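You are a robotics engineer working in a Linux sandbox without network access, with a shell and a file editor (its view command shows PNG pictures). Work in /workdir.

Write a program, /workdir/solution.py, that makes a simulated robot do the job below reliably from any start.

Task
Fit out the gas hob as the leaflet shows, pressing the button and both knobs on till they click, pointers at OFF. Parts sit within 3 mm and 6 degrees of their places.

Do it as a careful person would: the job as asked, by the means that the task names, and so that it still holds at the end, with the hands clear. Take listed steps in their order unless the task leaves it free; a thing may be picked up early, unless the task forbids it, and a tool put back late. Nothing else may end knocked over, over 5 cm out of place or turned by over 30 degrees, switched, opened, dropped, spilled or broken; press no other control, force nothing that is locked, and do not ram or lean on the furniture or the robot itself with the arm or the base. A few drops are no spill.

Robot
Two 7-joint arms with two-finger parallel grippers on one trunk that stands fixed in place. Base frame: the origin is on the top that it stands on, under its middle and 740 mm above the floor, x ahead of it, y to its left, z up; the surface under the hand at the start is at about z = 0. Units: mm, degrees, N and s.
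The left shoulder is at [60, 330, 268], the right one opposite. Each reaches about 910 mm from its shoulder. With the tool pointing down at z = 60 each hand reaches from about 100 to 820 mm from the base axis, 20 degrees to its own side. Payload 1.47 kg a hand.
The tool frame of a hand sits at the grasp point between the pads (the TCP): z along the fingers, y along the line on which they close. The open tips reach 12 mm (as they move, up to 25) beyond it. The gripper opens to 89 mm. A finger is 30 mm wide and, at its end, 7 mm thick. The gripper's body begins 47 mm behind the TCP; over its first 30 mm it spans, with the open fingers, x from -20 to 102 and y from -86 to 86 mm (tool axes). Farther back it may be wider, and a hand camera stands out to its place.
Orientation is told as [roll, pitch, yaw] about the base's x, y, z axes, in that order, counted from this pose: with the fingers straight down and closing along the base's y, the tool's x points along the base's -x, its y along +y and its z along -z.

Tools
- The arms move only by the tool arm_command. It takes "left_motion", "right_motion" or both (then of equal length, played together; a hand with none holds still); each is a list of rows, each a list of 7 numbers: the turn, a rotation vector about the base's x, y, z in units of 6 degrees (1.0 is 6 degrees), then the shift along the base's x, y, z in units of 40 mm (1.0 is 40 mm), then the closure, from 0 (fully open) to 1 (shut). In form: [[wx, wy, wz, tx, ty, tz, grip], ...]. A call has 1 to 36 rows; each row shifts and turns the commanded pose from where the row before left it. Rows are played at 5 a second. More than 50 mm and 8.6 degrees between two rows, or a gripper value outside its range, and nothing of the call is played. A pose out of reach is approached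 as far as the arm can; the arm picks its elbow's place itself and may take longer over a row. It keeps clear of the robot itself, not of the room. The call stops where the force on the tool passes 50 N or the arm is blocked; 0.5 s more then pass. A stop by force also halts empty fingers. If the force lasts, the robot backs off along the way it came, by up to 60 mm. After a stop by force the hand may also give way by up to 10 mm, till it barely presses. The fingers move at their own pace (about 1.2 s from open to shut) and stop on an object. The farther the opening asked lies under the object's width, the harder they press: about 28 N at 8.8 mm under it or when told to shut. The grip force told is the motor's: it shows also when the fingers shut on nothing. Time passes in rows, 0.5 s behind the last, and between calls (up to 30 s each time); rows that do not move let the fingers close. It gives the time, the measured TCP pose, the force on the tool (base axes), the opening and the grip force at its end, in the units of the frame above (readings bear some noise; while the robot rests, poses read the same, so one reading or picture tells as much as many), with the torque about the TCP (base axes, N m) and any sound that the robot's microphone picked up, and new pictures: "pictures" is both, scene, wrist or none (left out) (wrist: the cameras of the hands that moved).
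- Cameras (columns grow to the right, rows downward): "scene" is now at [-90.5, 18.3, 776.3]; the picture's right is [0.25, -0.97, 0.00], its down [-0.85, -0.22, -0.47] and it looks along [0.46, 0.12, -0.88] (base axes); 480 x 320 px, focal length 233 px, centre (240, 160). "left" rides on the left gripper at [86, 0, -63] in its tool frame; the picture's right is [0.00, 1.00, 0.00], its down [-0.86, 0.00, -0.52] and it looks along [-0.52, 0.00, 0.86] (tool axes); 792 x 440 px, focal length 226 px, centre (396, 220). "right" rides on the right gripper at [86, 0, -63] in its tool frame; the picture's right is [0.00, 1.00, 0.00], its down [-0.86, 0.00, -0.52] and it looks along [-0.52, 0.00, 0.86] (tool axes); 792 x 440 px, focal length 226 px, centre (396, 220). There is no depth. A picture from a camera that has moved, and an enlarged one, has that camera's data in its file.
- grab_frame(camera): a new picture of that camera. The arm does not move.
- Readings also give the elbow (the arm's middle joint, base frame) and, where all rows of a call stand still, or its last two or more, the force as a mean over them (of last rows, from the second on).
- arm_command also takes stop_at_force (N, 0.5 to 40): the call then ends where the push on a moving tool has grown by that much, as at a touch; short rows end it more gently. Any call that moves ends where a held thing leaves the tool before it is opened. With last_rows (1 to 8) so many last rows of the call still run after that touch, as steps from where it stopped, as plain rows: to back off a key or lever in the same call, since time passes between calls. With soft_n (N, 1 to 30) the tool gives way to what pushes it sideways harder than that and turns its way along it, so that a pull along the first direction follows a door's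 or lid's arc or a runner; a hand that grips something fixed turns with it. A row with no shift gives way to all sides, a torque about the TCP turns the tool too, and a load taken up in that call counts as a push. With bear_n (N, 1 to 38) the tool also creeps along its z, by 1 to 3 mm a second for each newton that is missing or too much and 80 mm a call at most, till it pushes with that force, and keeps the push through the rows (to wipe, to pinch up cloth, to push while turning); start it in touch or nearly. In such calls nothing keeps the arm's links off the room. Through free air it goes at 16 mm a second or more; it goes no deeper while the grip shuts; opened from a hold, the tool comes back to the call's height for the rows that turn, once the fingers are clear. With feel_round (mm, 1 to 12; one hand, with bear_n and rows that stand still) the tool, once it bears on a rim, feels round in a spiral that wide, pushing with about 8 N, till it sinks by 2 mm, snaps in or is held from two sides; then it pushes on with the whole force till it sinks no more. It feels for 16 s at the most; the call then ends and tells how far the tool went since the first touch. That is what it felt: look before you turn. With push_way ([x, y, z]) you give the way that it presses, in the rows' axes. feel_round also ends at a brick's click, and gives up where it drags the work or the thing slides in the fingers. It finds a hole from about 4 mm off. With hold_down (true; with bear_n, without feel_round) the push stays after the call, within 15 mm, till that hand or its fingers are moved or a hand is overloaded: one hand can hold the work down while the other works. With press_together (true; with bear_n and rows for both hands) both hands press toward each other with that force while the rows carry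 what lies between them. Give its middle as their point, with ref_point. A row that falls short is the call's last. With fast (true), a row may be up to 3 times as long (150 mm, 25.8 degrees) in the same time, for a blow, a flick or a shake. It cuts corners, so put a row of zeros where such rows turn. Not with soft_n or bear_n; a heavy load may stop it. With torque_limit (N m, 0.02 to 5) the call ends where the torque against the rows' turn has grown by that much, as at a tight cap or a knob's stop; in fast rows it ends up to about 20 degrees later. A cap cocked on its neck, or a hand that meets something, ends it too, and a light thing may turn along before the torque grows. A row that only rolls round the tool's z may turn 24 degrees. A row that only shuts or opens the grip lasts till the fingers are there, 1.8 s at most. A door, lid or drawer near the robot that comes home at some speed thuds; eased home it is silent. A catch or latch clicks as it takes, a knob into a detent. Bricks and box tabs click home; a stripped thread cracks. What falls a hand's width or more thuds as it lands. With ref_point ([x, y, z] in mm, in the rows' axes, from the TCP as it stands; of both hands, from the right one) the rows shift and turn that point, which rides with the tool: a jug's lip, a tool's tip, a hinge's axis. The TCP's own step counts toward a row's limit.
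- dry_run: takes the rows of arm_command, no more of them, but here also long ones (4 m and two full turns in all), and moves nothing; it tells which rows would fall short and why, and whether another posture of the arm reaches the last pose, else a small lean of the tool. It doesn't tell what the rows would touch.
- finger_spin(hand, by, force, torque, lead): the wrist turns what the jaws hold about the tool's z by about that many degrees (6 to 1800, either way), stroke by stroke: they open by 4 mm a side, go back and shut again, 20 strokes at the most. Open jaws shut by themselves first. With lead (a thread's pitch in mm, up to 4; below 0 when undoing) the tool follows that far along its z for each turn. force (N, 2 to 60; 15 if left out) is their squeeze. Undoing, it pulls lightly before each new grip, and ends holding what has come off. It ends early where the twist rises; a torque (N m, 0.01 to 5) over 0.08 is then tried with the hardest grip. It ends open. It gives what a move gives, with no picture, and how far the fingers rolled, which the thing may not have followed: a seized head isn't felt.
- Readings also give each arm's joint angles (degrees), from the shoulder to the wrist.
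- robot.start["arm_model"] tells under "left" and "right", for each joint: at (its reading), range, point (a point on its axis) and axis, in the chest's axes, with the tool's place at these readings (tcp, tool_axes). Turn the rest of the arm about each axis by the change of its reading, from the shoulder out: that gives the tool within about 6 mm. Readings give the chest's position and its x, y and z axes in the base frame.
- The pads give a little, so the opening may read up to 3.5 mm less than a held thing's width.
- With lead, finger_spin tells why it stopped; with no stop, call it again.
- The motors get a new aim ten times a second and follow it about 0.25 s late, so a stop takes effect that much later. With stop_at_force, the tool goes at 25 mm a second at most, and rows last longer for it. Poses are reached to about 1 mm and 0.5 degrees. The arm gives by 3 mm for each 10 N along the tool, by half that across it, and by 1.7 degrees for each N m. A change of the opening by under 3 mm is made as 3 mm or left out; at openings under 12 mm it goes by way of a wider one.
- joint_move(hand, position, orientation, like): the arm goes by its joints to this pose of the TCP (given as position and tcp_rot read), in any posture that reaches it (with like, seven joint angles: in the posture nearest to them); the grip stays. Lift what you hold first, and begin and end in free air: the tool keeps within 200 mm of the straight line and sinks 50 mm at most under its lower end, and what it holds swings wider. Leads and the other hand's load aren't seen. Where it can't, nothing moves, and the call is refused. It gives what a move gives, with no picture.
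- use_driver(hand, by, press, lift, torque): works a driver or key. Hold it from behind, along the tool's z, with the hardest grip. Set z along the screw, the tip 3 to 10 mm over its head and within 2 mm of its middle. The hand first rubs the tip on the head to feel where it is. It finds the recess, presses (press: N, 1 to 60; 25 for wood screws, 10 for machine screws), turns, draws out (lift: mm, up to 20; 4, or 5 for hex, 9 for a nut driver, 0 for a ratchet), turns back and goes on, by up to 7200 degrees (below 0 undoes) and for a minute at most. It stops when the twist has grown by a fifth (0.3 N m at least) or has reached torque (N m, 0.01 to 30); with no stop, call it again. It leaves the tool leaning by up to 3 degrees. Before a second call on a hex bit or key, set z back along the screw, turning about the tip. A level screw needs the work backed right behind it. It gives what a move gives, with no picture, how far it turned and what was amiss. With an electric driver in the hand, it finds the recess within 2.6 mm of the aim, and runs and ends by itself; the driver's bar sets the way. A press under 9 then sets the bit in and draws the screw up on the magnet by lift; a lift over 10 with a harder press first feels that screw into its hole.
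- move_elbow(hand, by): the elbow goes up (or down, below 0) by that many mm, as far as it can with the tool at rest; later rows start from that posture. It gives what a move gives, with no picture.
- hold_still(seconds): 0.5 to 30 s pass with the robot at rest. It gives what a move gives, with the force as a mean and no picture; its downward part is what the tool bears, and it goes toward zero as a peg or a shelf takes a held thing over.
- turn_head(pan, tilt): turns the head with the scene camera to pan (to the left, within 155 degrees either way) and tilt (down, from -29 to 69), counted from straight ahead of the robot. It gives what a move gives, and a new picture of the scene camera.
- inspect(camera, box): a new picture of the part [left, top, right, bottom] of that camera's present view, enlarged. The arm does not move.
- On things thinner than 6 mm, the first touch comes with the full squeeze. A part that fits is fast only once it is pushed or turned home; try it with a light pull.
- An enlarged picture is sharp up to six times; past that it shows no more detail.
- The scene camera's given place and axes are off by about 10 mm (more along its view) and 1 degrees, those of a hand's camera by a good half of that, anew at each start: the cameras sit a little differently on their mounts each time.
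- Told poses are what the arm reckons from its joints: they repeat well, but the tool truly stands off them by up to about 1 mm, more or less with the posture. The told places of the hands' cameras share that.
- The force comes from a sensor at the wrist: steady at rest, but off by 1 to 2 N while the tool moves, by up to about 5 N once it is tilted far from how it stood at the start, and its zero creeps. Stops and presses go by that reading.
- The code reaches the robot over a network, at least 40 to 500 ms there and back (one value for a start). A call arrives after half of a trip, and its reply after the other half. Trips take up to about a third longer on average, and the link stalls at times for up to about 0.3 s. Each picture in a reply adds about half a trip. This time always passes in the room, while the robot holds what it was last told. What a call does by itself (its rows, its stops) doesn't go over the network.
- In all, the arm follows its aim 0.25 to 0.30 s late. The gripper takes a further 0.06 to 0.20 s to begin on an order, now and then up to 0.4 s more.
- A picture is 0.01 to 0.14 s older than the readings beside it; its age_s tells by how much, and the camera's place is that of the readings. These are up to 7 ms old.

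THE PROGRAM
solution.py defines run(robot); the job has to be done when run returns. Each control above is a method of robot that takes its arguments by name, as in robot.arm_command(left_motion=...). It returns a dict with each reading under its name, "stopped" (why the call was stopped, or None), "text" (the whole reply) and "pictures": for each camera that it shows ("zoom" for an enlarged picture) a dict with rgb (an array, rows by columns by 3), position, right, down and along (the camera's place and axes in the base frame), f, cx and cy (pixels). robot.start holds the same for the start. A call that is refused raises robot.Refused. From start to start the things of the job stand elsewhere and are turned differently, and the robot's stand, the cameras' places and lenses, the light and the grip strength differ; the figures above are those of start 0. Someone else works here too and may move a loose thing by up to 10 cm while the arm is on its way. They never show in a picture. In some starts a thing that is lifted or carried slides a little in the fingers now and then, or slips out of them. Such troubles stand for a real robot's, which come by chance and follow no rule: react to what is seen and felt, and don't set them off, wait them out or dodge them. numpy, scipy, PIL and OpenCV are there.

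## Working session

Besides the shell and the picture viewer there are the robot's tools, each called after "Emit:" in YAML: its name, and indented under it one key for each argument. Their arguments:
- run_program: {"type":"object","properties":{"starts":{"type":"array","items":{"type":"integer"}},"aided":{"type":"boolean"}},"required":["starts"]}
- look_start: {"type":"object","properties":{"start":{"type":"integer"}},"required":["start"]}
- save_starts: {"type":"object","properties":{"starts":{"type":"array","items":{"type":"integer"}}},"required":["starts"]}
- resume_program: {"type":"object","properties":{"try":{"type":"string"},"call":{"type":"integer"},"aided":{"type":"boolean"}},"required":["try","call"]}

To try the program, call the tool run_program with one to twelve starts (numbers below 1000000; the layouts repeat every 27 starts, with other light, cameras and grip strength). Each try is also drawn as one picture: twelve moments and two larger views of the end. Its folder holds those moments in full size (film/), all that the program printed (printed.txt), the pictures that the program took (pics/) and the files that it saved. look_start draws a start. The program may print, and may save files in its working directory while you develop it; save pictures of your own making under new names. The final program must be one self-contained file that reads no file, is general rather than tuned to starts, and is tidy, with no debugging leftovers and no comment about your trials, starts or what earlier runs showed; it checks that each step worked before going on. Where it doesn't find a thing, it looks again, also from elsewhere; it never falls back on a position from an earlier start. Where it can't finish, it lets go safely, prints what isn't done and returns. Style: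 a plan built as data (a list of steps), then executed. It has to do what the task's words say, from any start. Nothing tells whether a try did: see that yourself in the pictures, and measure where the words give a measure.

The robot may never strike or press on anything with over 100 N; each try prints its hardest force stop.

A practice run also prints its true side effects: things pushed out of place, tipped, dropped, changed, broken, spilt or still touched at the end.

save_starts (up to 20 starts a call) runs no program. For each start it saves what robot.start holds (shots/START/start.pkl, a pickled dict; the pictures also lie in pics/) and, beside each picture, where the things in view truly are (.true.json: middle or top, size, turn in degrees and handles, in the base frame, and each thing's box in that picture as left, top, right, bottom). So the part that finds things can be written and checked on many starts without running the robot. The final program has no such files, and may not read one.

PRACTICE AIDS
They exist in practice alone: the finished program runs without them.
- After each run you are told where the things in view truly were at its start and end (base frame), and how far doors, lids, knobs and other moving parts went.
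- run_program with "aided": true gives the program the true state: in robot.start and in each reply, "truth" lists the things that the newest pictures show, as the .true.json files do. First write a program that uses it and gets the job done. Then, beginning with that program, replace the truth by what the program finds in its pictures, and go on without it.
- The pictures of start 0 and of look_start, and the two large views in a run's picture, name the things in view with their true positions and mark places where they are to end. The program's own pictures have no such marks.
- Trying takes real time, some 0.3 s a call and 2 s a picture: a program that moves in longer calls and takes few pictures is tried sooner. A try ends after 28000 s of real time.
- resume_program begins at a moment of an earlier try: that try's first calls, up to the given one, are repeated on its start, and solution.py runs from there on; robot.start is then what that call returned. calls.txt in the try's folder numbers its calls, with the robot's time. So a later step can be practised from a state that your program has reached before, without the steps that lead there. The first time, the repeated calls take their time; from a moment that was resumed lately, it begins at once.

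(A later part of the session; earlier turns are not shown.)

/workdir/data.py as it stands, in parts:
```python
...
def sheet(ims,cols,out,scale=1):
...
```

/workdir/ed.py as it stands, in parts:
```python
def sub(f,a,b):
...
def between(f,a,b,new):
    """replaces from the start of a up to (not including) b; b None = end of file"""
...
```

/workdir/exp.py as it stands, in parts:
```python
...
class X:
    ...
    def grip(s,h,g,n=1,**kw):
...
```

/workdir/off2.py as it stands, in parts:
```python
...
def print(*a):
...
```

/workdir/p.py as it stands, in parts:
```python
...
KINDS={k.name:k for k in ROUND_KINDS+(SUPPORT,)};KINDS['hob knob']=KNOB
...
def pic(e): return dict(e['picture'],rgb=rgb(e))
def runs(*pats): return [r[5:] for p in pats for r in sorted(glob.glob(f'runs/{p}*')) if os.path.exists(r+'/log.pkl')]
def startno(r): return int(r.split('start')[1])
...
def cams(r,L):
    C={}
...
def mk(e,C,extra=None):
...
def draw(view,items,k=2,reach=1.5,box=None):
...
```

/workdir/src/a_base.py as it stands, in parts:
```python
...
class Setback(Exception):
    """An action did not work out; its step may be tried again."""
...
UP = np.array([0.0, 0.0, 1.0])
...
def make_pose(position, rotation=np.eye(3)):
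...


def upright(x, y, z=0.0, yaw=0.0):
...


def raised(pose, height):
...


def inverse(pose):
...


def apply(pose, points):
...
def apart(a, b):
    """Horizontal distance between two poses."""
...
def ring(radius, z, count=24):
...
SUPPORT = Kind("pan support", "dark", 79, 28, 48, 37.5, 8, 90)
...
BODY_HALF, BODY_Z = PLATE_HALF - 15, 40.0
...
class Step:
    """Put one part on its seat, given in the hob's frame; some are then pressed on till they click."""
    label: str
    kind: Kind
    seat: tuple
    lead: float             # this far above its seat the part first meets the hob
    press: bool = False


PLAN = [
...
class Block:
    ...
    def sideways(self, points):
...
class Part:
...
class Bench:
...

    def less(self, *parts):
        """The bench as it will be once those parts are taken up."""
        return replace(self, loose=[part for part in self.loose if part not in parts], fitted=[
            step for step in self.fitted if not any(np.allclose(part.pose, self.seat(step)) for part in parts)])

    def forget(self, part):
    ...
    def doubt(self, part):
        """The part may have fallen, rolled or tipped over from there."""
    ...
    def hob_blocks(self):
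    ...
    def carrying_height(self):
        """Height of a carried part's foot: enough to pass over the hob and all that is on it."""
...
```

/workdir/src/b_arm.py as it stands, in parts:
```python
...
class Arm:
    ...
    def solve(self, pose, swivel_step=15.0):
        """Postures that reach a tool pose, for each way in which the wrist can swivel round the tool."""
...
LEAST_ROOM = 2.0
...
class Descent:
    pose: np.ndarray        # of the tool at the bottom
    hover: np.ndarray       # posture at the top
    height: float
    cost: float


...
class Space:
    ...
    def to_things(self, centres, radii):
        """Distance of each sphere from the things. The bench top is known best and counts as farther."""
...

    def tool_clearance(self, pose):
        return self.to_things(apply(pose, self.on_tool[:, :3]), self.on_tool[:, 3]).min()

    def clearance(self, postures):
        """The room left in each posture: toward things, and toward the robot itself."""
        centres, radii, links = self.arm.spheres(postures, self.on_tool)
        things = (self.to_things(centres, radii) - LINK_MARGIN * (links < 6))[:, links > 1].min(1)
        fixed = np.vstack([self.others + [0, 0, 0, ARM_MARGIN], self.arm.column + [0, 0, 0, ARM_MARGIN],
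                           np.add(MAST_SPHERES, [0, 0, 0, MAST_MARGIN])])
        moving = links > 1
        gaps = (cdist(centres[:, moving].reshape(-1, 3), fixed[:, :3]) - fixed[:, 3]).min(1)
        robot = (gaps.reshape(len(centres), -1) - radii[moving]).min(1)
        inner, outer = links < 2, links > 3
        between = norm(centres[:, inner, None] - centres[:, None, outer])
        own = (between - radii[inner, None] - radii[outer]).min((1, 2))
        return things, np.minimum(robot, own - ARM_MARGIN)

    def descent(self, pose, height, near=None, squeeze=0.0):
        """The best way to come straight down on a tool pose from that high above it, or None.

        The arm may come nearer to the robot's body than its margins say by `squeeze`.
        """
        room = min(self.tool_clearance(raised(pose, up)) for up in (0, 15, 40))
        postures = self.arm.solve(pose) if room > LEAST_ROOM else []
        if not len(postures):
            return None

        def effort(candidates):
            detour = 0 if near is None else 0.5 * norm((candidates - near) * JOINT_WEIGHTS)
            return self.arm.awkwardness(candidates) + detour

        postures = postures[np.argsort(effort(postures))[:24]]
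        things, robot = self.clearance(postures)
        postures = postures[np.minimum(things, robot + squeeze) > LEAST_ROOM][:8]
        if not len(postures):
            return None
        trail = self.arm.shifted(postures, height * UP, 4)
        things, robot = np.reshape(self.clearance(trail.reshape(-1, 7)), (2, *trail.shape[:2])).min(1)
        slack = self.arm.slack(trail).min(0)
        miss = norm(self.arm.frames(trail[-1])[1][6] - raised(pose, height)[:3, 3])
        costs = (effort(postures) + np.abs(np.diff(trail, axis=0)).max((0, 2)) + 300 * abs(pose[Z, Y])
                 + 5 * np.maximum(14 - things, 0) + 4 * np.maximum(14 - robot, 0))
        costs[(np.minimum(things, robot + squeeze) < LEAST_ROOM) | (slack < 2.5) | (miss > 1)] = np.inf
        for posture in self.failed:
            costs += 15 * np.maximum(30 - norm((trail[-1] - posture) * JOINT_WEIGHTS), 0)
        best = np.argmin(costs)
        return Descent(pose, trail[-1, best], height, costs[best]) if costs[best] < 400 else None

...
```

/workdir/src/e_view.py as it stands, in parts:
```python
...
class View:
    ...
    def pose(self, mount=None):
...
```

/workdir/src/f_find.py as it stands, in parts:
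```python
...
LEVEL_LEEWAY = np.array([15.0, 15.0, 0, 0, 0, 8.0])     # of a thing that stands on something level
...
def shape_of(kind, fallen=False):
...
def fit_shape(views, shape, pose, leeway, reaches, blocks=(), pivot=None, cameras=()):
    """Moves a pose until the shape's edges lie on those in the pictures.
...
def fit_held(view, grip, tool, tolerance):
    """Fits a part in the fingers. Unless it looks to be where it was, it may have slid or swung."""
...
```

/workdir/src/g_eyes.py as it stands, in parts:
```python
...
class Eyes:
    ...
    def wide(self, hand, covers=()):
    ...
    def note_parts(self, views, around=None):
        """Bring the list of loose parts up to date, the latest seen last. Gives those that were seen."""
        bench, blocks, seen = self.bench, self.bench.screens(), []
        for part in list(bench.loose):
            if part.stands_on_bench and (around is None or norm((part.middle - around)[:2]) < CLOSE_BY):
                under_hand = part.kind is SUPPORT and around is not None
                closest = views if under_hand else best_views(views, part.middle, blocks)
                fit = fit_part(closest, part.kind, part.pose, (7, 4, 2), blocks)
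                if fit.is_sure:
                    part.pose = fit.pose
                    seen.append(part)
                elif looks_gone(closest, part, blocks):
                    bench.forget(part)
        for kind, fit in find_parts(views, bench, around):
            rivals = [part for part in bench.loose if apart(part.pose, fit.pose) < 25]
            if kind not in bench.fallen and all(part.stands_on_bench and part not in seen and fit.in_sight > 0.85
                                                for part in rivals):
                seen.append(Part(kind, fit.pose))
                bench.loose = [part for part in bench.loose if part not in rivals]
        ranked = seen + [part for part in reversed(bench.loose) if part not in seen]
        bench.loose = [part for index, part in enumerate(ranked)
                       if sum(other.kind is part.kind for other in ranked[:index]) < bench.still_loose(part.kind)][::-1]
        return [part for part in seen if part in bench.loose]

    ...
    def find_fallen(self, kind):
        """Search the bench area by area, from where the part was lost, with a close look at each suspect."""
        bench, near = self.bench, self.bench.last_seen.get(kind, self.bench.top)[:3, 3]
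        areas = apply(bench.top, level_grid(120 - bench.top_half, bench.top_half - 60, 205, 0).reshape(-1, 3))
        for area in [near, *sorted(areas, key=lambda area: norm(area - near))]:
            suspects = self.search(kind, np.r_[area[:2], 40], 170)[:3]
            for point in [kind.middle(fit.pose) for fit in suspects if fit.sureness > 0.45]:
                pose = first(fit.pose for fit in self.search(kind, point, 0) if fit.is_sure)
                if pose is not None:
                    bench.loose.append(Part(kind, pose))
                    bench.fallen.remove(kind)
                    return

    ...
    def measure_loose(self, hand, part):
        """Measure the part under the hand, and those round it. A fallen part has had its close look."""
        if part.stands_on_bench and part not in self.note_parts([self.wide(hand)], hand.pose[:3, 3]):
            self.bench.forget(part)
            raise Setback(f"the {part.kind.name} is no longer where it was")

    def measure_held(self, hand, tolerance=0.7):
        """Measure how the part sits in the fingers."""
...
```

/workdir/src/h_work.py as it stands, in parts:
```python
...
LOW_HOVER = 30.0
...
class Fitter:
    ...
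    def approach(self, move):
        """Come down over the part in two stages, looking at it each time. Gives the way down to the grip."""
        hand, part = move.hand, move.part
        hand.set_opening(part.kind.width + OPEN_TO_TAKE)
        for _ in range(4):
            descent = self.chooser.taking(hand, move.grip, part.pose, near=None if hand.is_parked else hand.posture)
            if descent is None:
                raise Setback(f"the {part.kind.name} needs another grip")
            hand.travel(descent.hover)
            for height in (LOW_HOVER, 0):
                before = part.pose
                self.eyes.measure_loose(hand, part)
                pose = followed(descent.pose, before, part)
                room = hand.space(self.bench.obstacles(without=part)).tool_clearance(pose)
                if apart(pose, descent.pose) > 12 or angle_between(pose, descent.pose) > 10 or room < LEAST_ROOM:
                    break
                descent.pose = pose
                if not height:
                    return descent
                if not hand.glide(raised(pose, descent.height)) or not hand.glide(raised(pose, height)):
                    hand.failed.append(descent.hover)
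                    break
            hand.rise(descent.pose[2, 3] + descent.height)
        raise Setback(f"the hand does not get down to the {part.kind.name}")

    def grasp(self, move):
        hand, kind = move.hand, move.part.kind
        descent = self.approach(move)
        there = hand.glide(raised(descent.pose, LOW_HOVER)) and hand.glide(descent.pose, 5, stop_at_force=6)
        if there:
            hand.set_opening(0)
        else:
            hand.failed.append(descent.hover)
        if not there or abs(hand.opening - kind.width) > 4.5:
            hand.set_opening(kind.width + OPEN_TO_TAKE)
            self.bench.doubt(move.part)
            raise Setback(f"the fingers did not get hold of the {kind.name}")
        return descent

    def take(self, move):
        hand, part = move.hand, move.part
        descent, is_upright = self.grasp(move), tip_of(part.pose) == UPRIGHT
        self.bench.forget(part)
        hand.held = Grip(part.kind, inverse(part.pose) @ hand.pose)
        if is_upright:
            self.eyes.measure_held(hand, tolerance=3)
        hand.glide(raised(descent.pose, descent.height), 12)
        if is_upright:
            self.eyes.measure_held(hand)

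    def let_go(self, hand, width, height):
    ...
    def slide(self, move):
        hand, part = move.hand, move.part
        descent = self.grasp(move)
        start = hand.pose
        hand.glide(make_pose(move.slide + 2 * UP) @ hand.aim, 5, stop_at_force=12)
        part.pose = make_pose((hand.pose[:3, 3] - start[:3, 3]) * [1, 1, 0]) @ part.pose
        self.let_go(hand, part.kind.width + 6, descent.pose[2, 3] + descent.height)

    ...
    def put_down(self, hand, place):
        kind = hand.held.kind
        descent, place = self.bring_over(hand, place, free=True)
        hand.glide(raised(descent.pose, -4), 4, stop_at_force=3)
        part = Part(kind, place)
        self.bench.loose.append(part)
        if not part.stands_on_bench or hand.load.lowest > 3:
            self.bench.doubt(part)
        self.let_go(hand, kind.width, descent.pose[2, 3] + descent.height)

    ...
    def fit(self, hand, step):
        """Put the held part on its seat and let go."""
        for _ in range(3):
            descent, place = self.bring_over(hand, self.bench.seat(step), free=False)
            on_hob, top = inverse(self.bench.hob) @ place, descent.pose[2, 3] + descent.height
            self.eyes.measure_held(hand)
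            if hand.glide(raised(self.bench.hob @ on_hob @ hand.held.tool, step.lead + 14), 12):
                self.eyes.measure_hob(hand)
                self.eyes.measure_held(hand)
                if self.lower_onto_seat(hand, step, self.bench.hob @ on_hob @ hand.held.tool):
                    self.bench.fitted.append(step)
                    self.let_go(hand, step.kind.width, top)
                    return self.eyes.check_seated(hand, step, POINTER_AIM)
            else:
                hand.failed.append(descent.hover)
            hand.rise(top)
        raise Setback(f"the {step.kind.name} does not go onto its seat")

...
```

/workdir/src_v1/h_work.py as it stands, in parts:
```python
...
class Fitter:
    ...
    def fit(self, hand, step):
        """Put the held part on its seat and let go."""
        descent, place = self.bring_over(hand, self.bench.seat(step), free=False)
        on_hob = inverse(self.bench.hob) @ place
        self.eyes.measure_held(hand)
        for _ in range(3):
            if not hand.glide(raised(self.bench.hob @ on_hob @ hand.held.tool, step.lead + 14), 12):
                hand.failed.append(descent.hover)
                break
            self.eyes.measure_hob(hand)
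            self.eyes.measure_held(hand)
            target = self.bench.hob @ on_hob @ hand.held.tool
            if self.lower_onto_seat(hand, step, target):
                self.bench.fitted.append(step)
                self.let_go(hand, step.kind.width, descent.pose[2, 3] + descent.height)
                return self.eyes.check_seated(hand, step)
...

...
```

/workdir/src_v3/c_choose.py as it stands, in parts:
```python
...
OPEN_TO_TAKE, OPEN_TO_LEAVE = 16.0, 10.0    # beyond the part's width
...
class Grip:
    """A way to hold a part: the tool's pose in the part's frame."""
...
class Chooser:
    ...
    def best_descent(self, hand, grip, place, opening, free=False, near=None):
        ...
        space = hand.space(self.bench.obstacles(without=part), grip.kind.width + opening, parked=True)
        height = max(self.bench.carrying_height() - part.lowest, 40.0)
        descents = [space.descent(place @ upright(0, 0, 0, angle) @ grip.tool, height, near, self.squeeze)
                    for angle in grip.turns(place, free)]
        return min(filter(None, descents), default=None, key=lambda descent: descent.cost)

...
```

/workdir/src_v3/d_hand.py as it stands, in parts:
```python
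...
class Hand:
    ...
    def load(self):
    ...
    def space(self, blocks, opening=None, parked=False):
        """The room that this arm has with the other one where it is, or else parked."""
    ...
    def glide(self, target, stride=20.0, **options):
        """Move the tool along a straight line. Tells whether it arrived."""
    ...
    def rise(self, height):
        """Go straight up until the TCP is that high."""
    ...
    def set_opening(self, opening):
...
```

View /workdir/runs/033_start24/film.png

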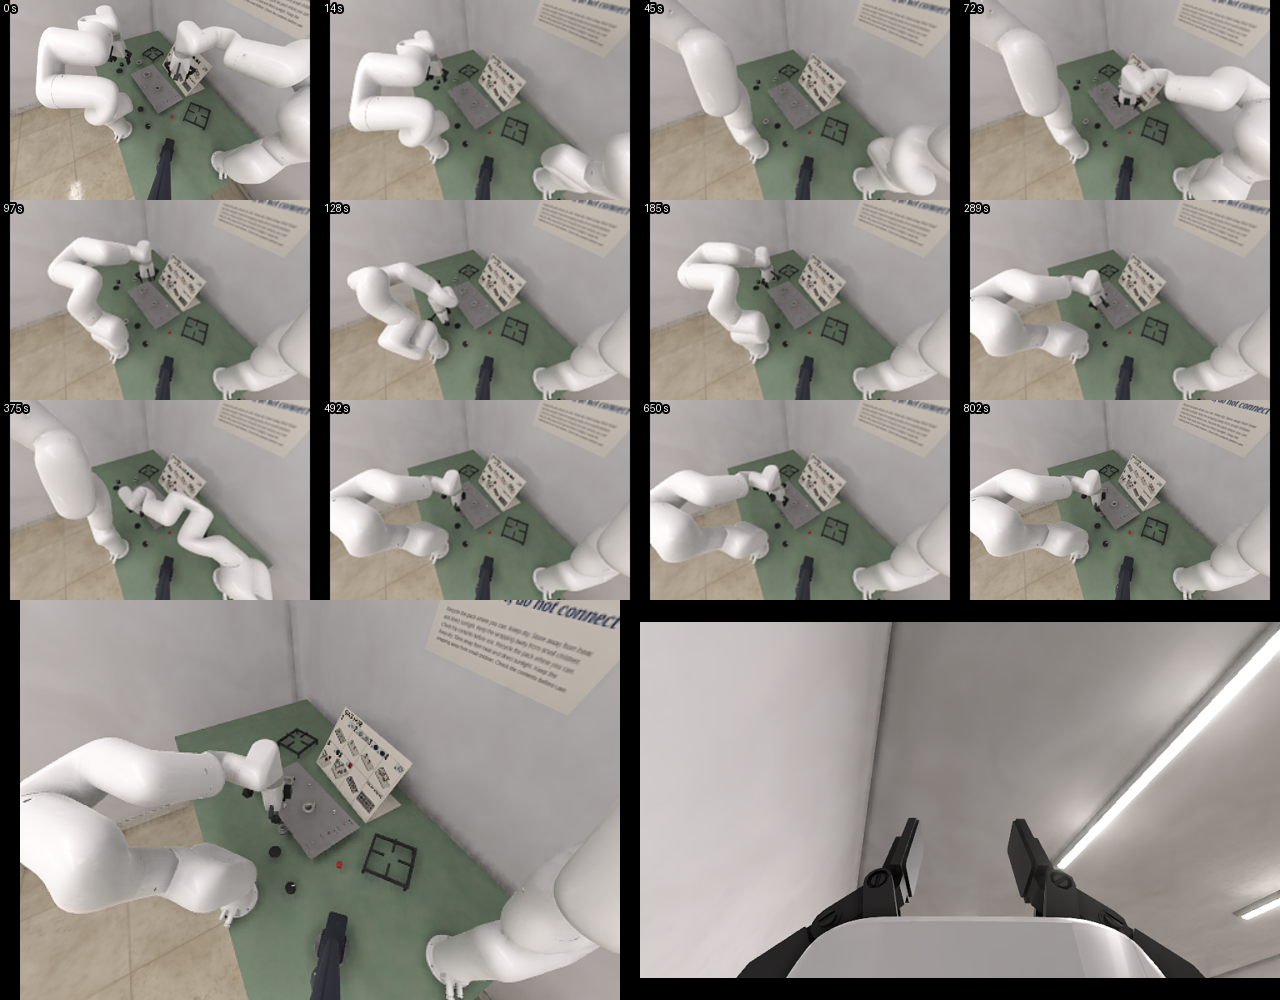

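```bash
cd /workdir && python3 - <<'E'
from ed import *
sub('a_base.py','''    def less(self, *parts):''','''    def way_out(self, part):
        """The level shift that brings a part out from under the overhang of the hob's plate."""
        plate = self.hob_blocks()[0]
        gap = plate.sideways(part.middle) - part.kind.radius
        is_under = gap < 4 and part.lowest < BODY_Z - 10 and part.kind is not SUPPORT
        shifts = ring(min(12 - gap, 30) * is_under, 0, 72)
        return shifts[np.argmax(plate.sideways(part.middle + shifts))]

    def less(self, *parts):''')
sub('a_base.py','''    kind: Kind
    pose: np.ndarray

    @property
    def middle''','''    kind: Kind
    pose: np.ndarray
    is_confirmed: bool = False      # by a close look, or by turning up again where it was missed

    @property
    def middle''')
sub('b_arm.py','''    pose: np.ndarray        # of the tool at the bottom
    hover: np.ndarray       # posture at the top
    height: float
    cost: float
''','''    """A way straight down to a pose of the tool, or to beside it and then in on the level."""
    pose: np.ndarray
    beside: np.ndarray
    hover: np.ndarray       # posture at the top
    height: float
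    cost: float

    def above(self, height):
        return make_pose(self.beside + height * UP) @ self.pose

    @property
    def top(self):
        return self.pose[2, 3] + self.height
''')
between('b_arm.py','''    def tool_clearance(self, pose):''','''    def clearance(self, postures):''','''    def tool_clearance(self, pose, beside):
        """The least room that the tool has on the last stretch of a descent."""
        shifts = np.vstack([np.linspace(0, beside, 3), np.linspace(beside + 6 * UP, beside + 60 * UP, 10)])
        return self.to_things(apply(pose, self.on_tool[:, :3]) + shifts[:, None], self.on_tool[:, 3]).min()

''')
between('b_arm.py','''    def descent(self, pose, height''','''        if not len(postures):''','''    def descent(self, pose, beside, height, near=None, squeeze=0.0):
        """The best descent on a tool pose from that high above it, or None.

        The arm may come nearer to the robot's body than its margins say by `squeeze`.
        """
        bottom = make_pose(beside) @ pose
        postures = self.arm.solve(bottom) if self.tool_clearance(pose, beside) > LEAST_ROOM else []
''')
sub('b_arm.py','''- raised(pose, height)[:3, 3])''','''- raised(bottom, height)[:3, 3])''')
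sub('b_arm.py','''Descent(pose, trail[-1, best], height''','''Descent(pose, beside, trail[-1, best], height''')
sub('c_choose.py','''        height = max(self.bench.carrying_height() - part.lowest, 40.0)
        descents = [space.descent(place @ upright(0, 0, 0, angle) @ grip.tool, height, near, self.squeeze)
''','''        height, beside = max(self.bench.carrying_height() - part.lowest, 40.0), self.bench.way_out(part)
        descents = [space.descent(place @ upright(0, 0, 0, angle) @ grip.tool, beside, height, near, self.squeeze)
''')
sub('h_work.py','''.tool_clearance(pose)''','''.tool_clearance(pose, descent.beside)''')
sub('h_work.py','''if not hand.glide(raised(pose, descent.height)) or not hand.glide(raised(pose, height)):''','''if not hand.glide(descent.above(descent.height)) or not hand.glide(descent.above(height)):''')
sub('h_work.py','''            hand.rise(descent.pose[2, 3] + descent.height)
''','''            hand.rise(descent.top)
''')
between('h_work.py','''        there = hand.glide(raised(descent.pose, LOW_HOVER))''','''    def take(''','''        path = [descent.above(0), descent.pose] if descent.beside.any() else [descent.pose]
        there = hand.glide(descent.above(LOW_HOVER)) and all(hand.glide(pose, 5, stop_at_force=6) for pose in path)
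        if there:
            hand.set_opening(0)
        else:
            hand.failed.append(descent.hover)
        if not there or abs(hand.opening - kind.width) > 4.5:
            hand.set_opening(kind.width + OPEN_TO_TAKE)
            hand.glide(descent.above(hand.aim[2, 3] - descent.pose[2, 3] + 2), 5)
            self.bench.doubt(move.part)
            raise Setback(f"the fingers did not get hold of the {kind.name}")
        return descent

''')
sub('h_work.py','''        if is_upright:
            self.eyes.measure_held(hand, tolerance=3)
        hand.glide(raised(descent.pose, descent.height), 12)
''','''        if descent.beside.any():
            hand.glide(descent.above(1), 5)
        if is_upright:
            self.eyes.measure_held(hand, tolerance=3)
        hand.glide(descent.above(descent.height), 12)
''')
sub('h_work.py','''part.kind.width + 6, descent.pose[2, 3] + descent.height)''','''part.kind.width + 6, descent.top)''')
sub('h_work.py','''self.let_go(hand, kind.width, descent.pose[2, 3] + descent.height)''','''self.let_go(hand, kind.width, descent.top)''')
sub('h_work.py','''            on_hob, top = inverse(self.bench.hob) @ place, descent.pose[2, 3] + descent.height
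''','''            on_hob = inverse(self.bench.hob) @ place
''')
sub('h_work.py','''self.let_go(hand, step.kind.width, top)''','''self.let_go(hand, step.kind.width, descent.top)''')
sub('h_work.py','''            hand.rise(top)
''','''            hand.rise(descent.top)
''')
sub('g_eyes.py','''                seen.append(Part(kind, fit.pose))
''','''                is_back = kind in bench.last_seen and apart(bench.last_seen[kind], fit.pose) < 10
                seen.append(Part(kind, fit.pose, is_confirmed=is_back))
''')
sub('g_eyes.py','''bench.loose.append(Part(kind, pose))''','''bench.loose.append(Part(kind, pose, is_confirmed=True))''')
between('g_eyes.py','''        """Measure the part under the hand''','''            self.bench.forget(part)
            raise Setback(f"the {part.kind.name} is no longer''','''        """Measure the part under the hand, and those round it. A confirmed part need not show from here."""
        seen = self.note_parts([self.wide(hand)], hand.pose[:3, 3]) if part.stands_on_bench else [part]
        if part not in seen and not (part.is_confirmed and part in self.bench.loose):
''')
E
grep -n "descent.pose\[2, 3\]" src/*.py; for s in 25 26; do echo "## $s"; sed -n '/== spark/,$p' runs/033_start$s/out.txt | cut -c1-200; done; cat data.py
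```

```text
src/h_work.py:53:            hand.glide(descent.above(hand.aim[2, 3] - descent.pose[2, 3] + 2), 5)
## 25
== spark button call 297 t 479.1 pic 94
   move left 0 [184. -67.   9.]  
   SLID pic 98 [ 5.7  0.4 -7.4] tilt 3.0 0.58 0.65
   SLID pic 100 [-2.  -0.1  5.4] tilt 7.4 0.93 0.54
   320 530.7 arm_command left [555.7, 378.3, 76.6] [-0.1, -9.3, -170.1] w 21.5 the left went: [-1.0, -0.1, -0.8]
   home False [0.5 0.1 2.6]
   SLID pic 101 [-1.2 -0.2  2. ] tilt 3.4 0.67 0.53
   330 544.6 arm_command left [556.3, 378.0, 76.7] [-0.4, -12.1, -169.3] w 22.0 the left went: [-0.7, 0.8, -5.8] sank
   home True [ 0.3 -1.1  1.1]
   on seat False spark button 1.9 mm 0.0 deg 0.85 1.00 pic 104
   338 561.0 arm_command left [555.8, 375.7, 88.6] [-0.5, -10.8, -169.2] w 0.0 heard: snap stopped in row 20 (left hand): touch; 
   on seat False spark button 3.0 mm 0.0 deg 0.81 1.00 pic 105
spark button: the spark button is not on its seat
   scout [551. 376.] pic 108 3 -> [554. 378.  54.] t1 0.79 10s
   close [554. 378.] pic 111 3 -> [554. 378.  55.] t0 0.68 0s
   move left 0 [554. 378.  55.]  
   SLID pic 112 [-2.3 -0.1  1.7] tilt 3.1 0.62 0.52
   363 609.7 arm_command left [553.6, 378.3, 142.8] [0.1, 0.4, -89.9] w 21.5 heard: pop
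   SLID pic 114 [ 0.  -0.1  0.2] tilt 0.3 0.60 0.52
   SLID pic 116 [ 0.7  0.7 -1.3] tilt 0.1 0.93 0.52
   373 623.3 arm_command left [552.8, 377.7, 76.9] [0.1, 4.1, -170.0] w 21.5 the left went: [-1.1, 0.2, -7.0] sank
   home True [-0.4 -0.   0.7]
   on seat True spark button 0.5 mm 0.0 deg 0.80 1.00 pic 117
   381 639.3 arm_command left [553.9, 377.6, 87.5] [0.0, 3.8, -170.0] w 0.0 heard: snap stopped in row 21 (left hand): touch; 
   on seat True spark button 0.6 mm 0.0 deg 0.82 1.00 pic 118
   on seat True small burner crown 1.1 mm 0.0 deg 0.20 1.00 pic 122
   on seat True large burner crown 6.8 mm 0.0 deg 0.16 0.28 pic 122
   on seat True small burner cap 1.2 mm 0.0 deg 0.75 1.00 pic 122
   on seat True large burner cap 0.5 mm 0.0 deg 0.65 1.00 pic 122
   on seat True pan support 0.5 mm 0.1 deg 0.93 1.00 pic 122
   on seat True pan support 1.7 mm 0.3 deg 0.88 1.00 pic 122
   on seat True knob 0.9 mm 0.3 deg 0.81 1.00 pic 122
   on seat True knob 0.8 mm 0.3 deg 0.95 1.00 pic 122
   on seat True spark button 0.8 mm 0.0 deg 0.96 1.00 pic 122
The hob is fitted out.
real s 1101 cpu 55
## 26
== spark button call 323 t 490.4 pic 89
   move right -12 [134. 239.   9.] (array([228., 114.]), 0) 
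   move left 0 [228. 114.   9.]  
   SLID pic 97 [ 1.6  0.9 -0.1] tilt 6.8 0.78 0.51
   SLID pic 99 [ 0.3 -1.  -1.5] tilt 1.4 0.71 0.51
   377 606.7 arm_command left [328.0, 572.2, 72.9] [0.3, -9.1, -147.2] w 21.6 the left went: [-7.4, -11.7, -12.2] sank
   home True [-12.4   4.3  -3.3]
   on seat False spark button 7.4 mm 0.0 deg 0.33 1.00 pic 100
spark button: the spark button is not on its seat
   scout [334. 582.] pic 103 3 -> [327. 571.  51.] t0 0.92 -> [338. 420.  53.] t90 0.82 10s
   close [327. 571.] pic 106 3 -> [327. 571.  51.] t0 0.91 0s
   move left 0 [327. 571.  51.]  
   SLID pic 107 [ 1.7 -3.4 -2.1] tilt 1.3 0.56 0.53
   SLID pic 108 [-2.8 -0.8  1.9] tilt 2.0 0.86 0.54
   SLID pic 109 [0.2 0.9 0.6] tilt 0.8 0.72 0.53
   SLID pic 111 [ 2.2 -0.4 -2.2] tilt 6.4 0.58 0.53
   413 673.1 arm_command left [339.3, 586.2, 77.3] [0.1, -4.3, -145.4] w 22.0 the left went: [-0.8, 0.4, 0.1] sank
   home False [ 0.7 -0.6  2.3]
   SLID pic 112 [0.6 0.  1. ] tilt 5.4 0.93 0.52
   home True [ 0.8 -0.3  1.9]
   on seat True spark button 0.4 mm 0.0 deg 0.87 1.00 pic 115
   430 700.2 arm_command left [341.2, 587.6, 87.3] [-0.6, -9.6, -129.4] w 0.0 heard: snap stopped in row 19 (left hand): touch; 
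   on seat True spark button 0.7 mm 0.0 deg 0.85 1.00 pic 116
   on seat True small burner crown 6.0 mm 0.0 deg 0.18 0.91 pic 120
   on seat True large burner crown 1.1 mm 0.0 deg 0.14 1.00 pic 120
   on seat True small burner cap 0.5 mm 0.0 deg 0.79 1.00 pic 120
   on seat True large burner cap 2.1 mm 0.0 deg 0.71 1.00 pic 120
   on seat True pan support 1.0 mm 0.2 deg 0.81 0.99 pic 120
   on seat True pan support 0.4 mm 0.5 deg 0.87 1.00 pic 120
   on seat True knob 1.1 mm 1.3 deg 0.59 1.00 pic 120
   on seat True knob 0.9 mm 1.4 deg 0.59 1.00 pic 120
   on seat True spark button 1.8 mm 0.0 deg 0.62 0.74 pic 120
The hob is fitted out.
real s 1248 cpu 60
import pickle,glob,cv2,numpy as np
def load(run):
    L=pickle.load(open(f'runs/{run}/log.pkl','rb'));F=[f for f in sorted(glob.glob(f'runs/{run}/pics/*.png'),key=lambda f:int(f.split('/')[-1].split('_')[0])) if '/000_' not in f]
    L=[e for e in L if e['n']>0]
    assert len(F)==len(L),(len(F),len(L))
    for e,f in zip(L,F):e['file']=f;e['run']=run
    return L
def rgb(e): return cv2.imread(e['file'])[...,::-1].copy()
def sheet(ims,cols,out,scale=1):
    ims=[cv2.resize(i,None,fx=scale,fy=scale,interpolation=cv2.INTER_AREA) for i in ims];h=max(i.shape[0] for i in ims);w=max(i.shape[1] for i in ims)
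    ims=[np.pad(i,((0,h-i.shape[0]),(0,w-i.shape[1]),(0,0))) for i in ims];ims+=[ims[0]*0]*(-len(ims)%cols)
    cv2.imwrite(out,np.vstack([np.hstack(ims[i:i+cols]) for i in range(0,len(ims),cols)])[...,::-1])
```

```bash
cd /workdir && cat > x.py <<'E'
from p import *
ims=[]
for r,I in(('033_start25',(97,98,100)),('033_start26',(96,97,99))):
    L=load(r);C=cams(r,L)
    for i in I:
        e=L[i];C[e['camera']].mount=e['mount'];v=mk(e,C);print(r,i,e['by'][:3])
        k=KINDS[e['held'][0]];exp=e['tool']@inverse(L[I[0]]['held'][1])
        f=fit_shape([v],shape_of(k),exp,LEVEL_LEEWAY,(4,3,2,1.5));print(f.agreement,f.in_sight,(f.pose-exp)[:3,3]@e['tool'][:3,:3])
        ims.append(draw(v,[(shape_of(k),f.pose)],1)[:,150:650])
sheet(ims,3,'v/a.png',.85)
E
python3 x.py
```

```text
033_start25 97 ['zoomed', 'measure_held', 'take']
0.9047619047619049 0.5185185185185185 [-0.92 -0.37  0.  ]
033_start25 98 ['zoomed', 'measure_held', 'fit']
0.5714285714285714 0.5185185185185185 [-0.84 -0.38  0.  ]
033_start25 100 ['zoomed', 'measure_held', 'fit']
0.9545454545454546 0.5432098765432098 [-0.49 -0.31  0.  ]
033_start26 96 ['zoomed', 'measure_held', 'take']
0.853658536585366 0.5061728395061729 [ 0.51  0.2  -0.  ]
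033_start26 97 ['zoomed', 'measure_held', 'fit']
0.7317073170731707 0.5061728395061729 [ 1.13  1.22 -0.  ]
033_start26 99 ['zoomed', 'measure_held', 'fit']
0.5500000000000002 0.49382716049382713 [ 0.14  0.31 -0.  ]
```

View /workdir/v/a.png

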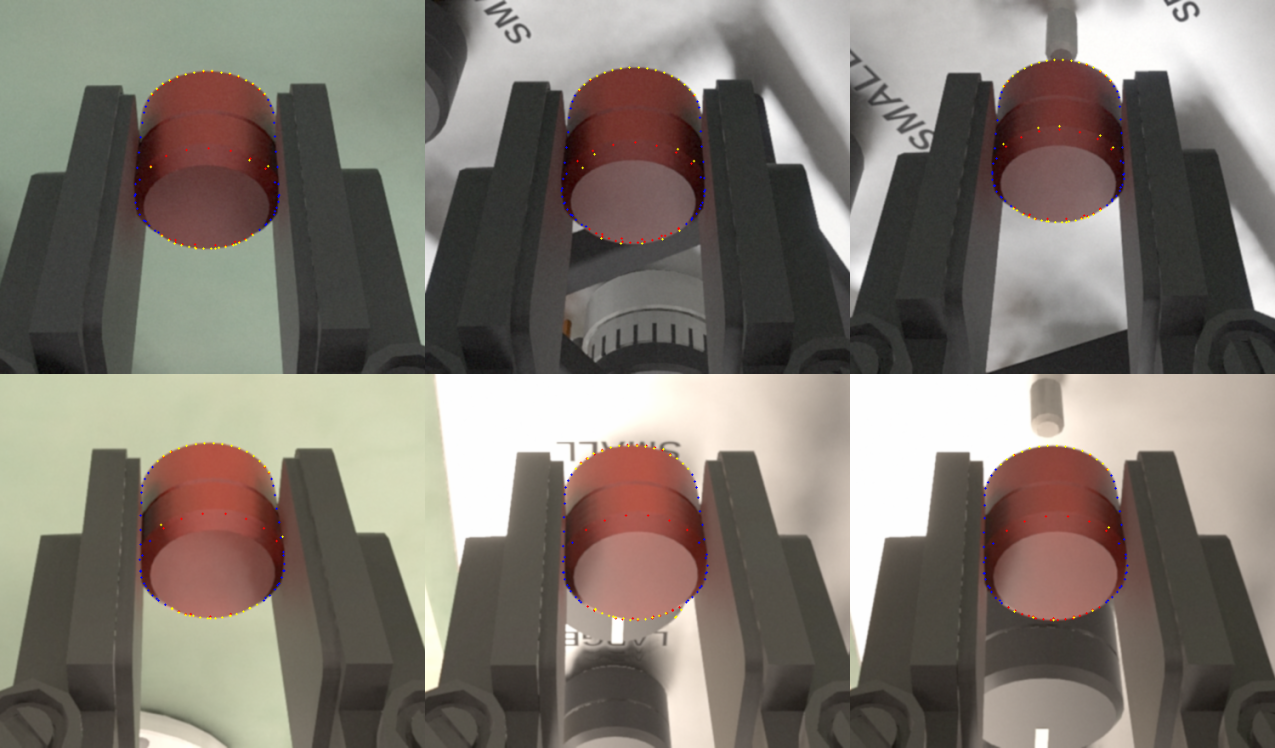

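```bash
cd /workdir && cat > ev5.py <<'E'
from p import *
from multiprocessing import Pool
def job(r):
    L=load(r);C=cams(r,L);out=[];grip=None;last=None
    for i,e in enumerate(L):
        if 'measure_held' not in e['by']:
            if 'measure_hob' not in e['by']: grip=None
            continue
        k=KINDS[e['held'][0]]
        if sys.argv[1]!='all' and sys.argv[1] not in k.name: continue
        C[e['camera']].mount=e['mount'];v=mk(e,C)
        isfirst=grip is None
        if isfirst: grip=Grip(k,e['held'][1])
        exp=e['tool']@inverse(grip.tool);f=fit_held(v,grip,e['tool'],3 if isfirst else .7)
        d=(f.pose-exp)[:3,3]@e['tool'][:3,:3];dt=math.degrees(math.acos(min(1,f.pose[:3,2]@exp[:3,2])))
        out.append((r,i,k.name,e['by'][2],isfirst,d,dt,f.sureness));grip=Grip(k,inverse(f.pose)@e['tool'])
    return out
if __name__=='__main__':
    with Pool(2) as P_: O=sum(P_.map(job,runs(*sys.argv[2:])),[])
    for n in sorted({o[2] for o in O}):
        S=[o for o in O if o[2]==n];s=np.array([o[7] for o in S]);D=np.array([o[5] for o in S if not o[4]]);F=np.array([o[5] for o in S if o[4]])
        print(n,len(S),'sure pct',np.percentile(s,[0,5,50]).round(2),'first',F.mean(0).round(1),F.std(0).round(1),'later',np.percentile(np.abs(D),90,axis=0).round(2))
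    for o in O:
        if o[7]<.62 or o[6]>1.5 or np.abs(o[5]).max()>(3 if o[4] else 1): print(*o[:5],o[5].round(1),f'dt {o[6]:.1f} sure {o[7]:.2f}')
E
time python3 ev5.py all 022 027 033 | cut -c1-150 | head -60
```

```text
multiprocessing.pool.RemoteTraceback: 
"""
Traceback (most recent call last):
  File "/workdir/ev5.py", line 4, in job
    L=load(r);C=cams(r,L);out=[];grip=None;last=None
  File "/workdir/data.py", line 5, in load
    assert len(F)==len(L),(len(F),len(L))
           ^^^^^^^^^^^^^^
AssertionError: (0, 128)
"""

The above exception was the direct cause of the following exception:

Traceback (most recent call last):
  File "/workdir/ev5.py", line 19, in <module>
    with Pool(2) as P_: O=sum(P_.map(job,runs(*sys.argv[2:])),[])
                              ~~~~~~^^^^^^^^^^^^^^^^^^^^^^^^^
AssertionError: (0, 128)

real	0m22.440s
user	0m34.878s
sys	0m5.622s
```

```bash
cd /workdir && for d in runs/02[127]* runs/03*; do echo -n "$(basename $d):$(ls $d/pics 2>/dev/null | wc -l) "; done; df -h . | tail -1; sed -i "s#if os.path.exists(r+'/log.pkl')\]#if os.path.exists(r+'/log.pkl') and glob.glob(r+'/pics/*.png')]#" p.py; time python3 ev5.py all 022 027 033 | cut -c1-150 | head -60
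```

```text
021_start0:0 021_start3:0 021_start4:0 021_start7:0 022_start1:0 022_start10:0 022_start11:0 022_start12:0 022_start13:0 022_start14:0 022_start15:0 022_start2:0 022_start5:0 022_start6:0 022_start8:0 022_start9:0 027_start1:336 027_start16:214 027_start17:198 027_start18:198 027_start19:222 027_start20:198 030_start10:136 030_start2:132 030_start4:136 030_start7:132 030_start8:136 030_start9:136 031_start0:466 031_start10:486 031_start3:402 031_start4:428 032_start10:16 032_start3:16 032_start4:16 032_start7:16 033_start21:198 033_start22:246 033_start23:216 033_start24:174 033_start25:252 033_start26:248 033_start5:224 033_start6:254 /dev/vda        252G  3.6G   78G   5% /
knob 110 sure pct [0.68 0.75 0.93] first [-0.3 -0.1 -0. ] [0.3 0.4 0. ] later [0.61 0.48 1.75]
large burner cap 54 sure pct [0.71 0.79 0.92] first [-0.2  0.2  0. ] [0.2 0.4 0. ] later [0.51 0.46 0.  ]
large burner crown 60 sure pct [0.66 0.68 0.82] first [-0.3  0.1 -0. ] [0.3 0.2 0. ] later [0.6  0.42 0.97]
pan support 114 sure pct [0.12 0.69 0.87] first [-0.   0.1 -0. ] [0.2 0.3 0. ] later [4.26 0.85 3.1 ]
small burner cap 57 sure pct [0.73 0.8  0.93] first [-0.2  0.1  0. ] [0.3 0.3 0.1] later [0.6  0.53 0.11]
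small burner crown 54 sure pct [0.62 0.65 0.81] first [-0.3 -0.   0. ] [0.2 0.3 0. ] later [0.51 0.48 0.01]
spark button 68 sure pct [0.56 0.6  0.92] first [-0.3 -0.2  0. ] [0.8 0.9 0.7] later [1.19 0.56 1.54]
027_start1 33 large burner crown fit False [ 1.4 -0.8 -0.8] dt 0.1 sure 0.92
027_start1 57 pan support fit False [ 1.7 -1.2  4.1] dt 3.5 sure 0.90
027_start1 59 pan support fit False [-0.1  0.8 -1.3] dt 0.1 sure 0.88
027_start1 74 pan support fit False [ 4.4 -0.2  5. ] dt 6.4 sure 0.82
027_start16 69 pan support fit False [-0.8 -1.4  0.9] dt 0.9 sure 0.89
027_start17 53 pan support fit False [2.5 0.4 3.1] dt 3.4 sure 0.91
027_start17 63 pan support fit False [-0.5  0.5  1.2] dt 0.4 sure 0.92
027_start18 87 spark button fit False [-1.2  0.2 -0.3] dt 1.9 sure 0.88
027_start19 72 pan support take False [-3.  -0.   1.8] dt 3.3 sure 0.93
027_start19 90 knob fit False [ 1.   0.3 -0. ] dt 0.7 sure 0.93
027_start19 99 spark button fit False [ 0.8 -0.2  1.1] dt 0.0 sure 0.83
033_start21 55 pan support fit False [-0.4  0.9  1.3] dt 0.2 sure 0.88
033_start22 44 large burner crown fit False [ 2.3 -0.1 -1.4] dt 0.1 sure 0.77
033_start22 66 pan support fit False [ 4.8 -0.1  7. ] dt 6.9 sure 0.89
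033_start23 53 pan support fit False [-1.6 -0.2  0.6] dt 0.3 sure 0.87
033_start23 70 pan support fit False [ 5.2 -0.   6.4] dt 6.8 sure 0.84
033_start23 72 pan support fit False [-1.1 -0.4 -0.8] dt 0.7 sure 0.80
033_start23 78 knob fit False [-0.1 -0.3 -1.8] dt 0.1 sure 0.84
033_start23 80 knob fit False [-0.   0.2  1.7] dt 1.1 sure 0.95
033_start25 31 large burner crown fit False [ 0.1  0.2 -1. ] dt 0.3 sure 0.69
033_start25 37 small burner cap fit False [ 1.4  0.5 -0. ] dt 0.9 sure 1.00
033_start25 47 large burner cap fit False [ 1.1 -0.  -1.3] dt 0.7 sure 0.92
033_start25 53 pan support fit False [ 3.8 -0.7  3. ] dt 4.4 sure 0.85
033_start25 60 pan support take False [-0.2 -0.1 -0. ] dt 0.0 sure 0.62
033_start25 61 pan support fit False [  9.   -0.6 -11.8] dt 8.1 sure 0.12
033_start25 74 pan support fit False [-0.4  1.1 -0. ] dt 0.0 sure 0.80
033_start25 79 knob take False [ 1.3 -0.1 -1.8] dt 2.2 sure 0.72
033_start25 80 knob fit False [0.  0.1 5.2] dt 3.1 sure 0.91
033_start25 98 spark button fit False [ 5.7  0.4 -7.4] dt 3.0 sure 0.58
033_start25 100 spark button fit False [-2.  -0.1  5.4] dt 7.1 sure 0.93
033_start25 101 spark button fit False [-1.2 -0.2  2. ] dt 3.4 sure 0.67
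033_start25 112 spark button take True [-2.3 -0.1  1.7] dt 3.4 sure 0.62
033_start25 114 spark button fit False [ 0.  -0.1  0.2] dt 0.2 sure 0.60
033_start25 116 spark button fit False [ 0.7  0.7 -1.3] dt 0.1 sure 0.93
033_start26 33 large burner crown fit False [-1.   0.4  1.7] dt 0.2 sure 0.66
033_start26 63 pan support fit False [-43.4   0.3   7.4] dt 38.3 sure 0.90
033_start26 64 pan support fit False [-22.8  -1.1  -6.1] dt 17.4 sure 0.83
033_start26 66 pan support fit False [-4.8  0.4 -2.5] dt 3.7 sure 0.81
033_start26 67 pan support fit False [-6.4  1.1 -2.9] dt 5.7 sure 0.84
033_start26 84 knob fit False [0.2 0.4 2.6] dt 0.4 sure 1.00
033_start26 92 spark button take False [ 0.6 -0.1 -0.2] dt 2.2 sure 0.85
033_start26 97 spark button fit False [ 1.6  0.9 -0.1] dt 6.9 sure 0.78
033_start26 99 spark button fit False [ 0.3 -1.  -1.5] dt 1.3 sure 0.71
033_start26 107 spark button take True [ 1.7 -3.4 -2.1] dt 1.3 sure 0.56
033_start26 108 spark button take False [-2.8 -0.8  1.9] dt 0.8 sure 0.86
033_start26 111 spark button fit False [ 2.2 -0.4 -2.2] dt 6.4 sure 0.58
033_start26 112 spark button fit False [0.6 0.  1. ] dt 5.2 sure 0.93
033_start5 53 pan support fit False [1.7 0.4 3.9] dt 3.4 sure 0.88
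033_start5 69 knob fit False [-0.2  0.2 -4.9] dt 1.2 sure 1.00
033_start5 78 knob fit False [ -3.7  -0.5 -13.2] dt 0.6 sure 0.84
033_start5 91 knob fit False [-0.3  0.2  3.1] dt 0.5 sure 0.98
033_start6 21 small burner crown fit False [3.2 0.2 6.1] dt 2.5 sure 0.67
033_start6 44 large burner crown fit False [ 1.5 -0.   4. ] dt 1.0 sure 0.81
real	0m20.474s
user	0m34.982s
sys	0m4.766s
```

```bash
cd /workdir && cat > x.py <<'E'
from p import *
ims=[]
for r,I in(('033_start5',(67,68,69)),('033_start5',(75,76,78)),('033_start25',(59,60,61)),('033_start26',(62,63,64))):
    L=load(r);C=cams(r,L)
    for i in I:
        e=L[i];C[e['camera']].mount=e['mount'];v=mk(e,C)
        k=KINDS[e['held'][0]];exp=e['tool']@inverse(e['held'][1])
        f=fit_shape([v],shape_of(k),exp,LEVEL_LEEWAY,(4,3,2,1.5));print(r,i,e['by'][:3],round(f.agreement,2),round(f.in_sight,2),(f.pose-exp)[:3,3]@e['tool'][:3,:3])
        ims.append(draw(v,[(shape_of(k),exp)],1)[:,50:750])
sheet(ims,3,'v/a.png',.62)
E
python3 x.py
```

```text
033_start5 67 ['zoomed', 'measure_held', 'take'] 0.93 0.69 [-0.25 -0.08 -0.  ]
033_start5 68 ['zoomed', 'measure_held', 'take'] 0.8 0.69 [-0.06 -0.19 -0.  ]
033_start5 69 ['zoomed', 'measure_held', 'fit'] 0.49 0.64 [-3.83  0.2  -0.01]Traceback (most recent call last):
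  File "/workdir/x.py", line 7, in <module>
    k=KINDS[e['held'][0]];exp=e['tool']@inverse(e['held'][1])
            ~~~~~~~~~^^^
TypeError: 'NoneType' object is not subscriptable
```

View /workdir/v/a.png

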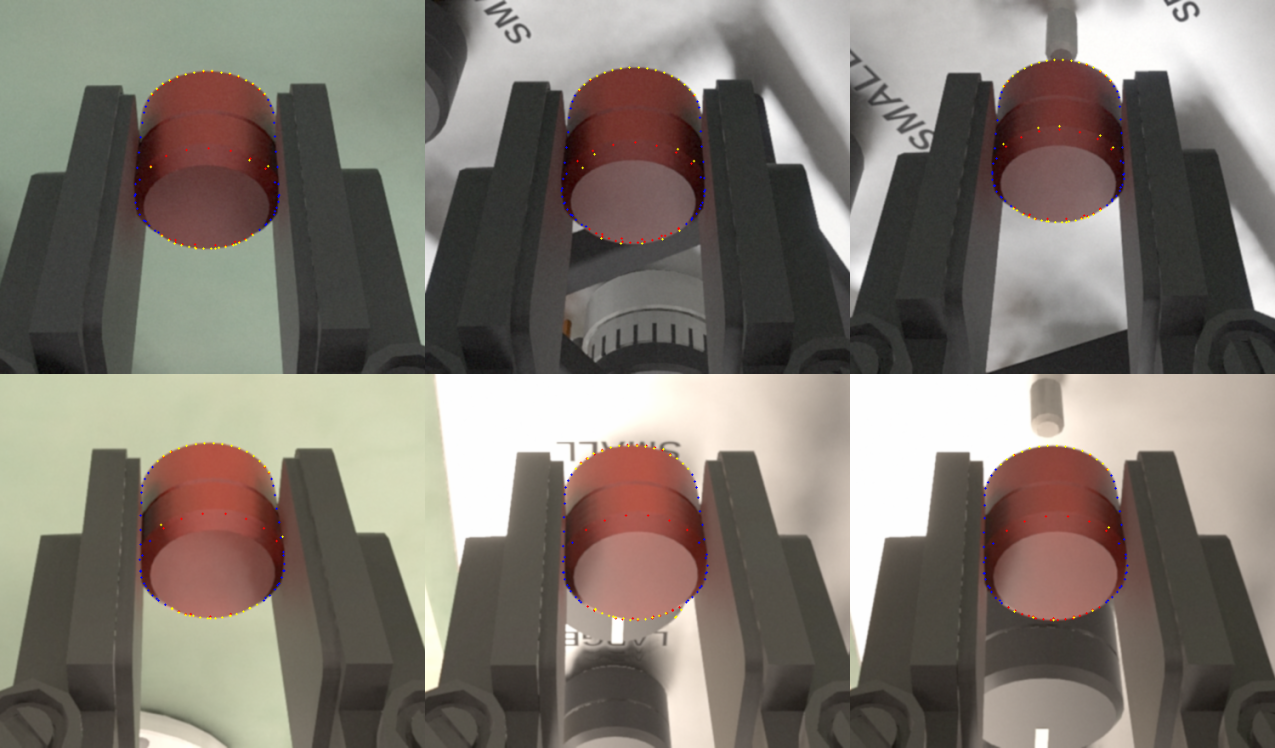

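```bash
cd /workdir && sed -i "s/(75,76,78)/(76,77,78)/" x.py && python3 x.py; sed -n '/== rear/,/== spark/p' runs/033_start5/out.txt | cut -c1-160
```

```text
033_start5 67 ['zoomed', 'measure_held', 'take'] 0.93 0.69 [-0.25 -0.08 -0.  ]
033_start5 68 ['zoomed', 'measure_held', 'take'] 0.8 0.69 [-0.06 -0.19 -0.  ]
033_start5 69 ['zoomed', 'measure_held', 'fit'] 0.49 0.64 [-3.83  0.2  -0.01]
033_start5 76 ['zoomed', 'measure_held', 'take'] 0.86 0.66 [-0.5  -0.07 -0.  ]
033_start5 77 ['zoomed', 'measure_held', 'take'] 0.93 0.67 [0.35 0.42 0.  ]
033_start5 78 ['zoomed', 'measure_held', 'fit'] 0.13 0.7 [-1.05 -2.43 -0.  ]
033_start25 59 ['zoomed', 'measure_held', 'take'] 0.76 0.81 [-0.22  0.08 -0.05]
033_start25 60 ['zoomed', 'measure_held', 'take'] 0.62 0.81 [-0.16 -0.08 -0.04]
033_start25 61 ['zoomed', 'measure_held', 'fit'] 0.07 0.84 [0.98 0.85 0.21]
033_start26 62 ['zoomed', 'measure_held', 'take'] 0.96 0.9 [0.63 0.22 0.28]
033_start26 63 ['zoomed', 'measure_held', 'fit'] 0.06 0.9 [0.83 0.13 0.37]
033_start26 64 ['zoomed', 'measure_held', 'fit'] 0.1 0.88 [-0.68 -1.71 -1.29]
== rear knob, pointer at OFF call 218 t 322.3 pic 65
   move left 0 [66. 94. 12.]  
   SLID pic 69 [-0.2  0.2 -4.9] tilt 1.2 1.00 0.64
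   242 355.3 arm_command left [348.4, 79.1, 72.5] [0.0, -1.0, -138.0] w 35.6 the left went: [-0.8, -0.6, -9.0] sank
   home True [-1.4  1.   0.3]
   on seat True knob 1.3 mm 0.7 deg 0.77 1.00 pic 72
   248 365.1 arm_command left [348.0, 79.6, 92.7] [-0.1, -0.9, -138.0] w 0.0 heard: snap stopped in row 16 (left hand): touch; 
   on seat True knob 0.7 mm 1.0 deg 0.82 1.00 pic 73
== front knob, pointer at OFF call 250 t 366.4 pic 74
   move left 0 [ 91. 458.  12.]  
   REFUSED 267 joint_move {'hand': 'left', 'position': [479.0, 438.0, 253.0], 'orientation': [-9.0, 52.0, 170.0], 'like': [11.0, -30.0, -16.0, 157.0, 79.0, -4.0
   SLID pic 78 [ -3.7  -0.5 -13.2] tilt 0.7 0.84 0.58
   279 409.6 arm_command left [265.5, 75.2, 66.8] [-0.1, 0.5, 44.3] w 35.6 the left went: [0.0, 1.4, -6.7] sank
   home False [-1.3  0.5  2.5]
front knob, pointer at OFF: the knob cannot be put there with this grip
   scout [331. -64.] pic 83 3 -> [333. -65.  12.] t0 0.91 -> [384.  65.  87.] t90 0.48 6s
   close [333. -65.] pic 86 3 -> [333. -66.  12.] t0 0.93 0s
   move left 0 [333. -66.  12.]  
   SLID pic 91 [-0.3  0.2  3.1] tilt 0.4 0.98 0.66
   home True [ 0.1 -0.2  0.4]
   on seat True knob 0.3 mm 0.4 deg 0.98 1.00 pic 94
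   326 494.8 arm_command left [274.6, 82.2, 92.4] [-0.1, -0.5, 73.2] w 0.0 heard: snap stopped in row 20 (left hand): touch; 
   on seat True knob 0.5 mm 0.2 deg 1.00 1.00 pic 95
== spark button call 328 t 496.1 pic 96
```

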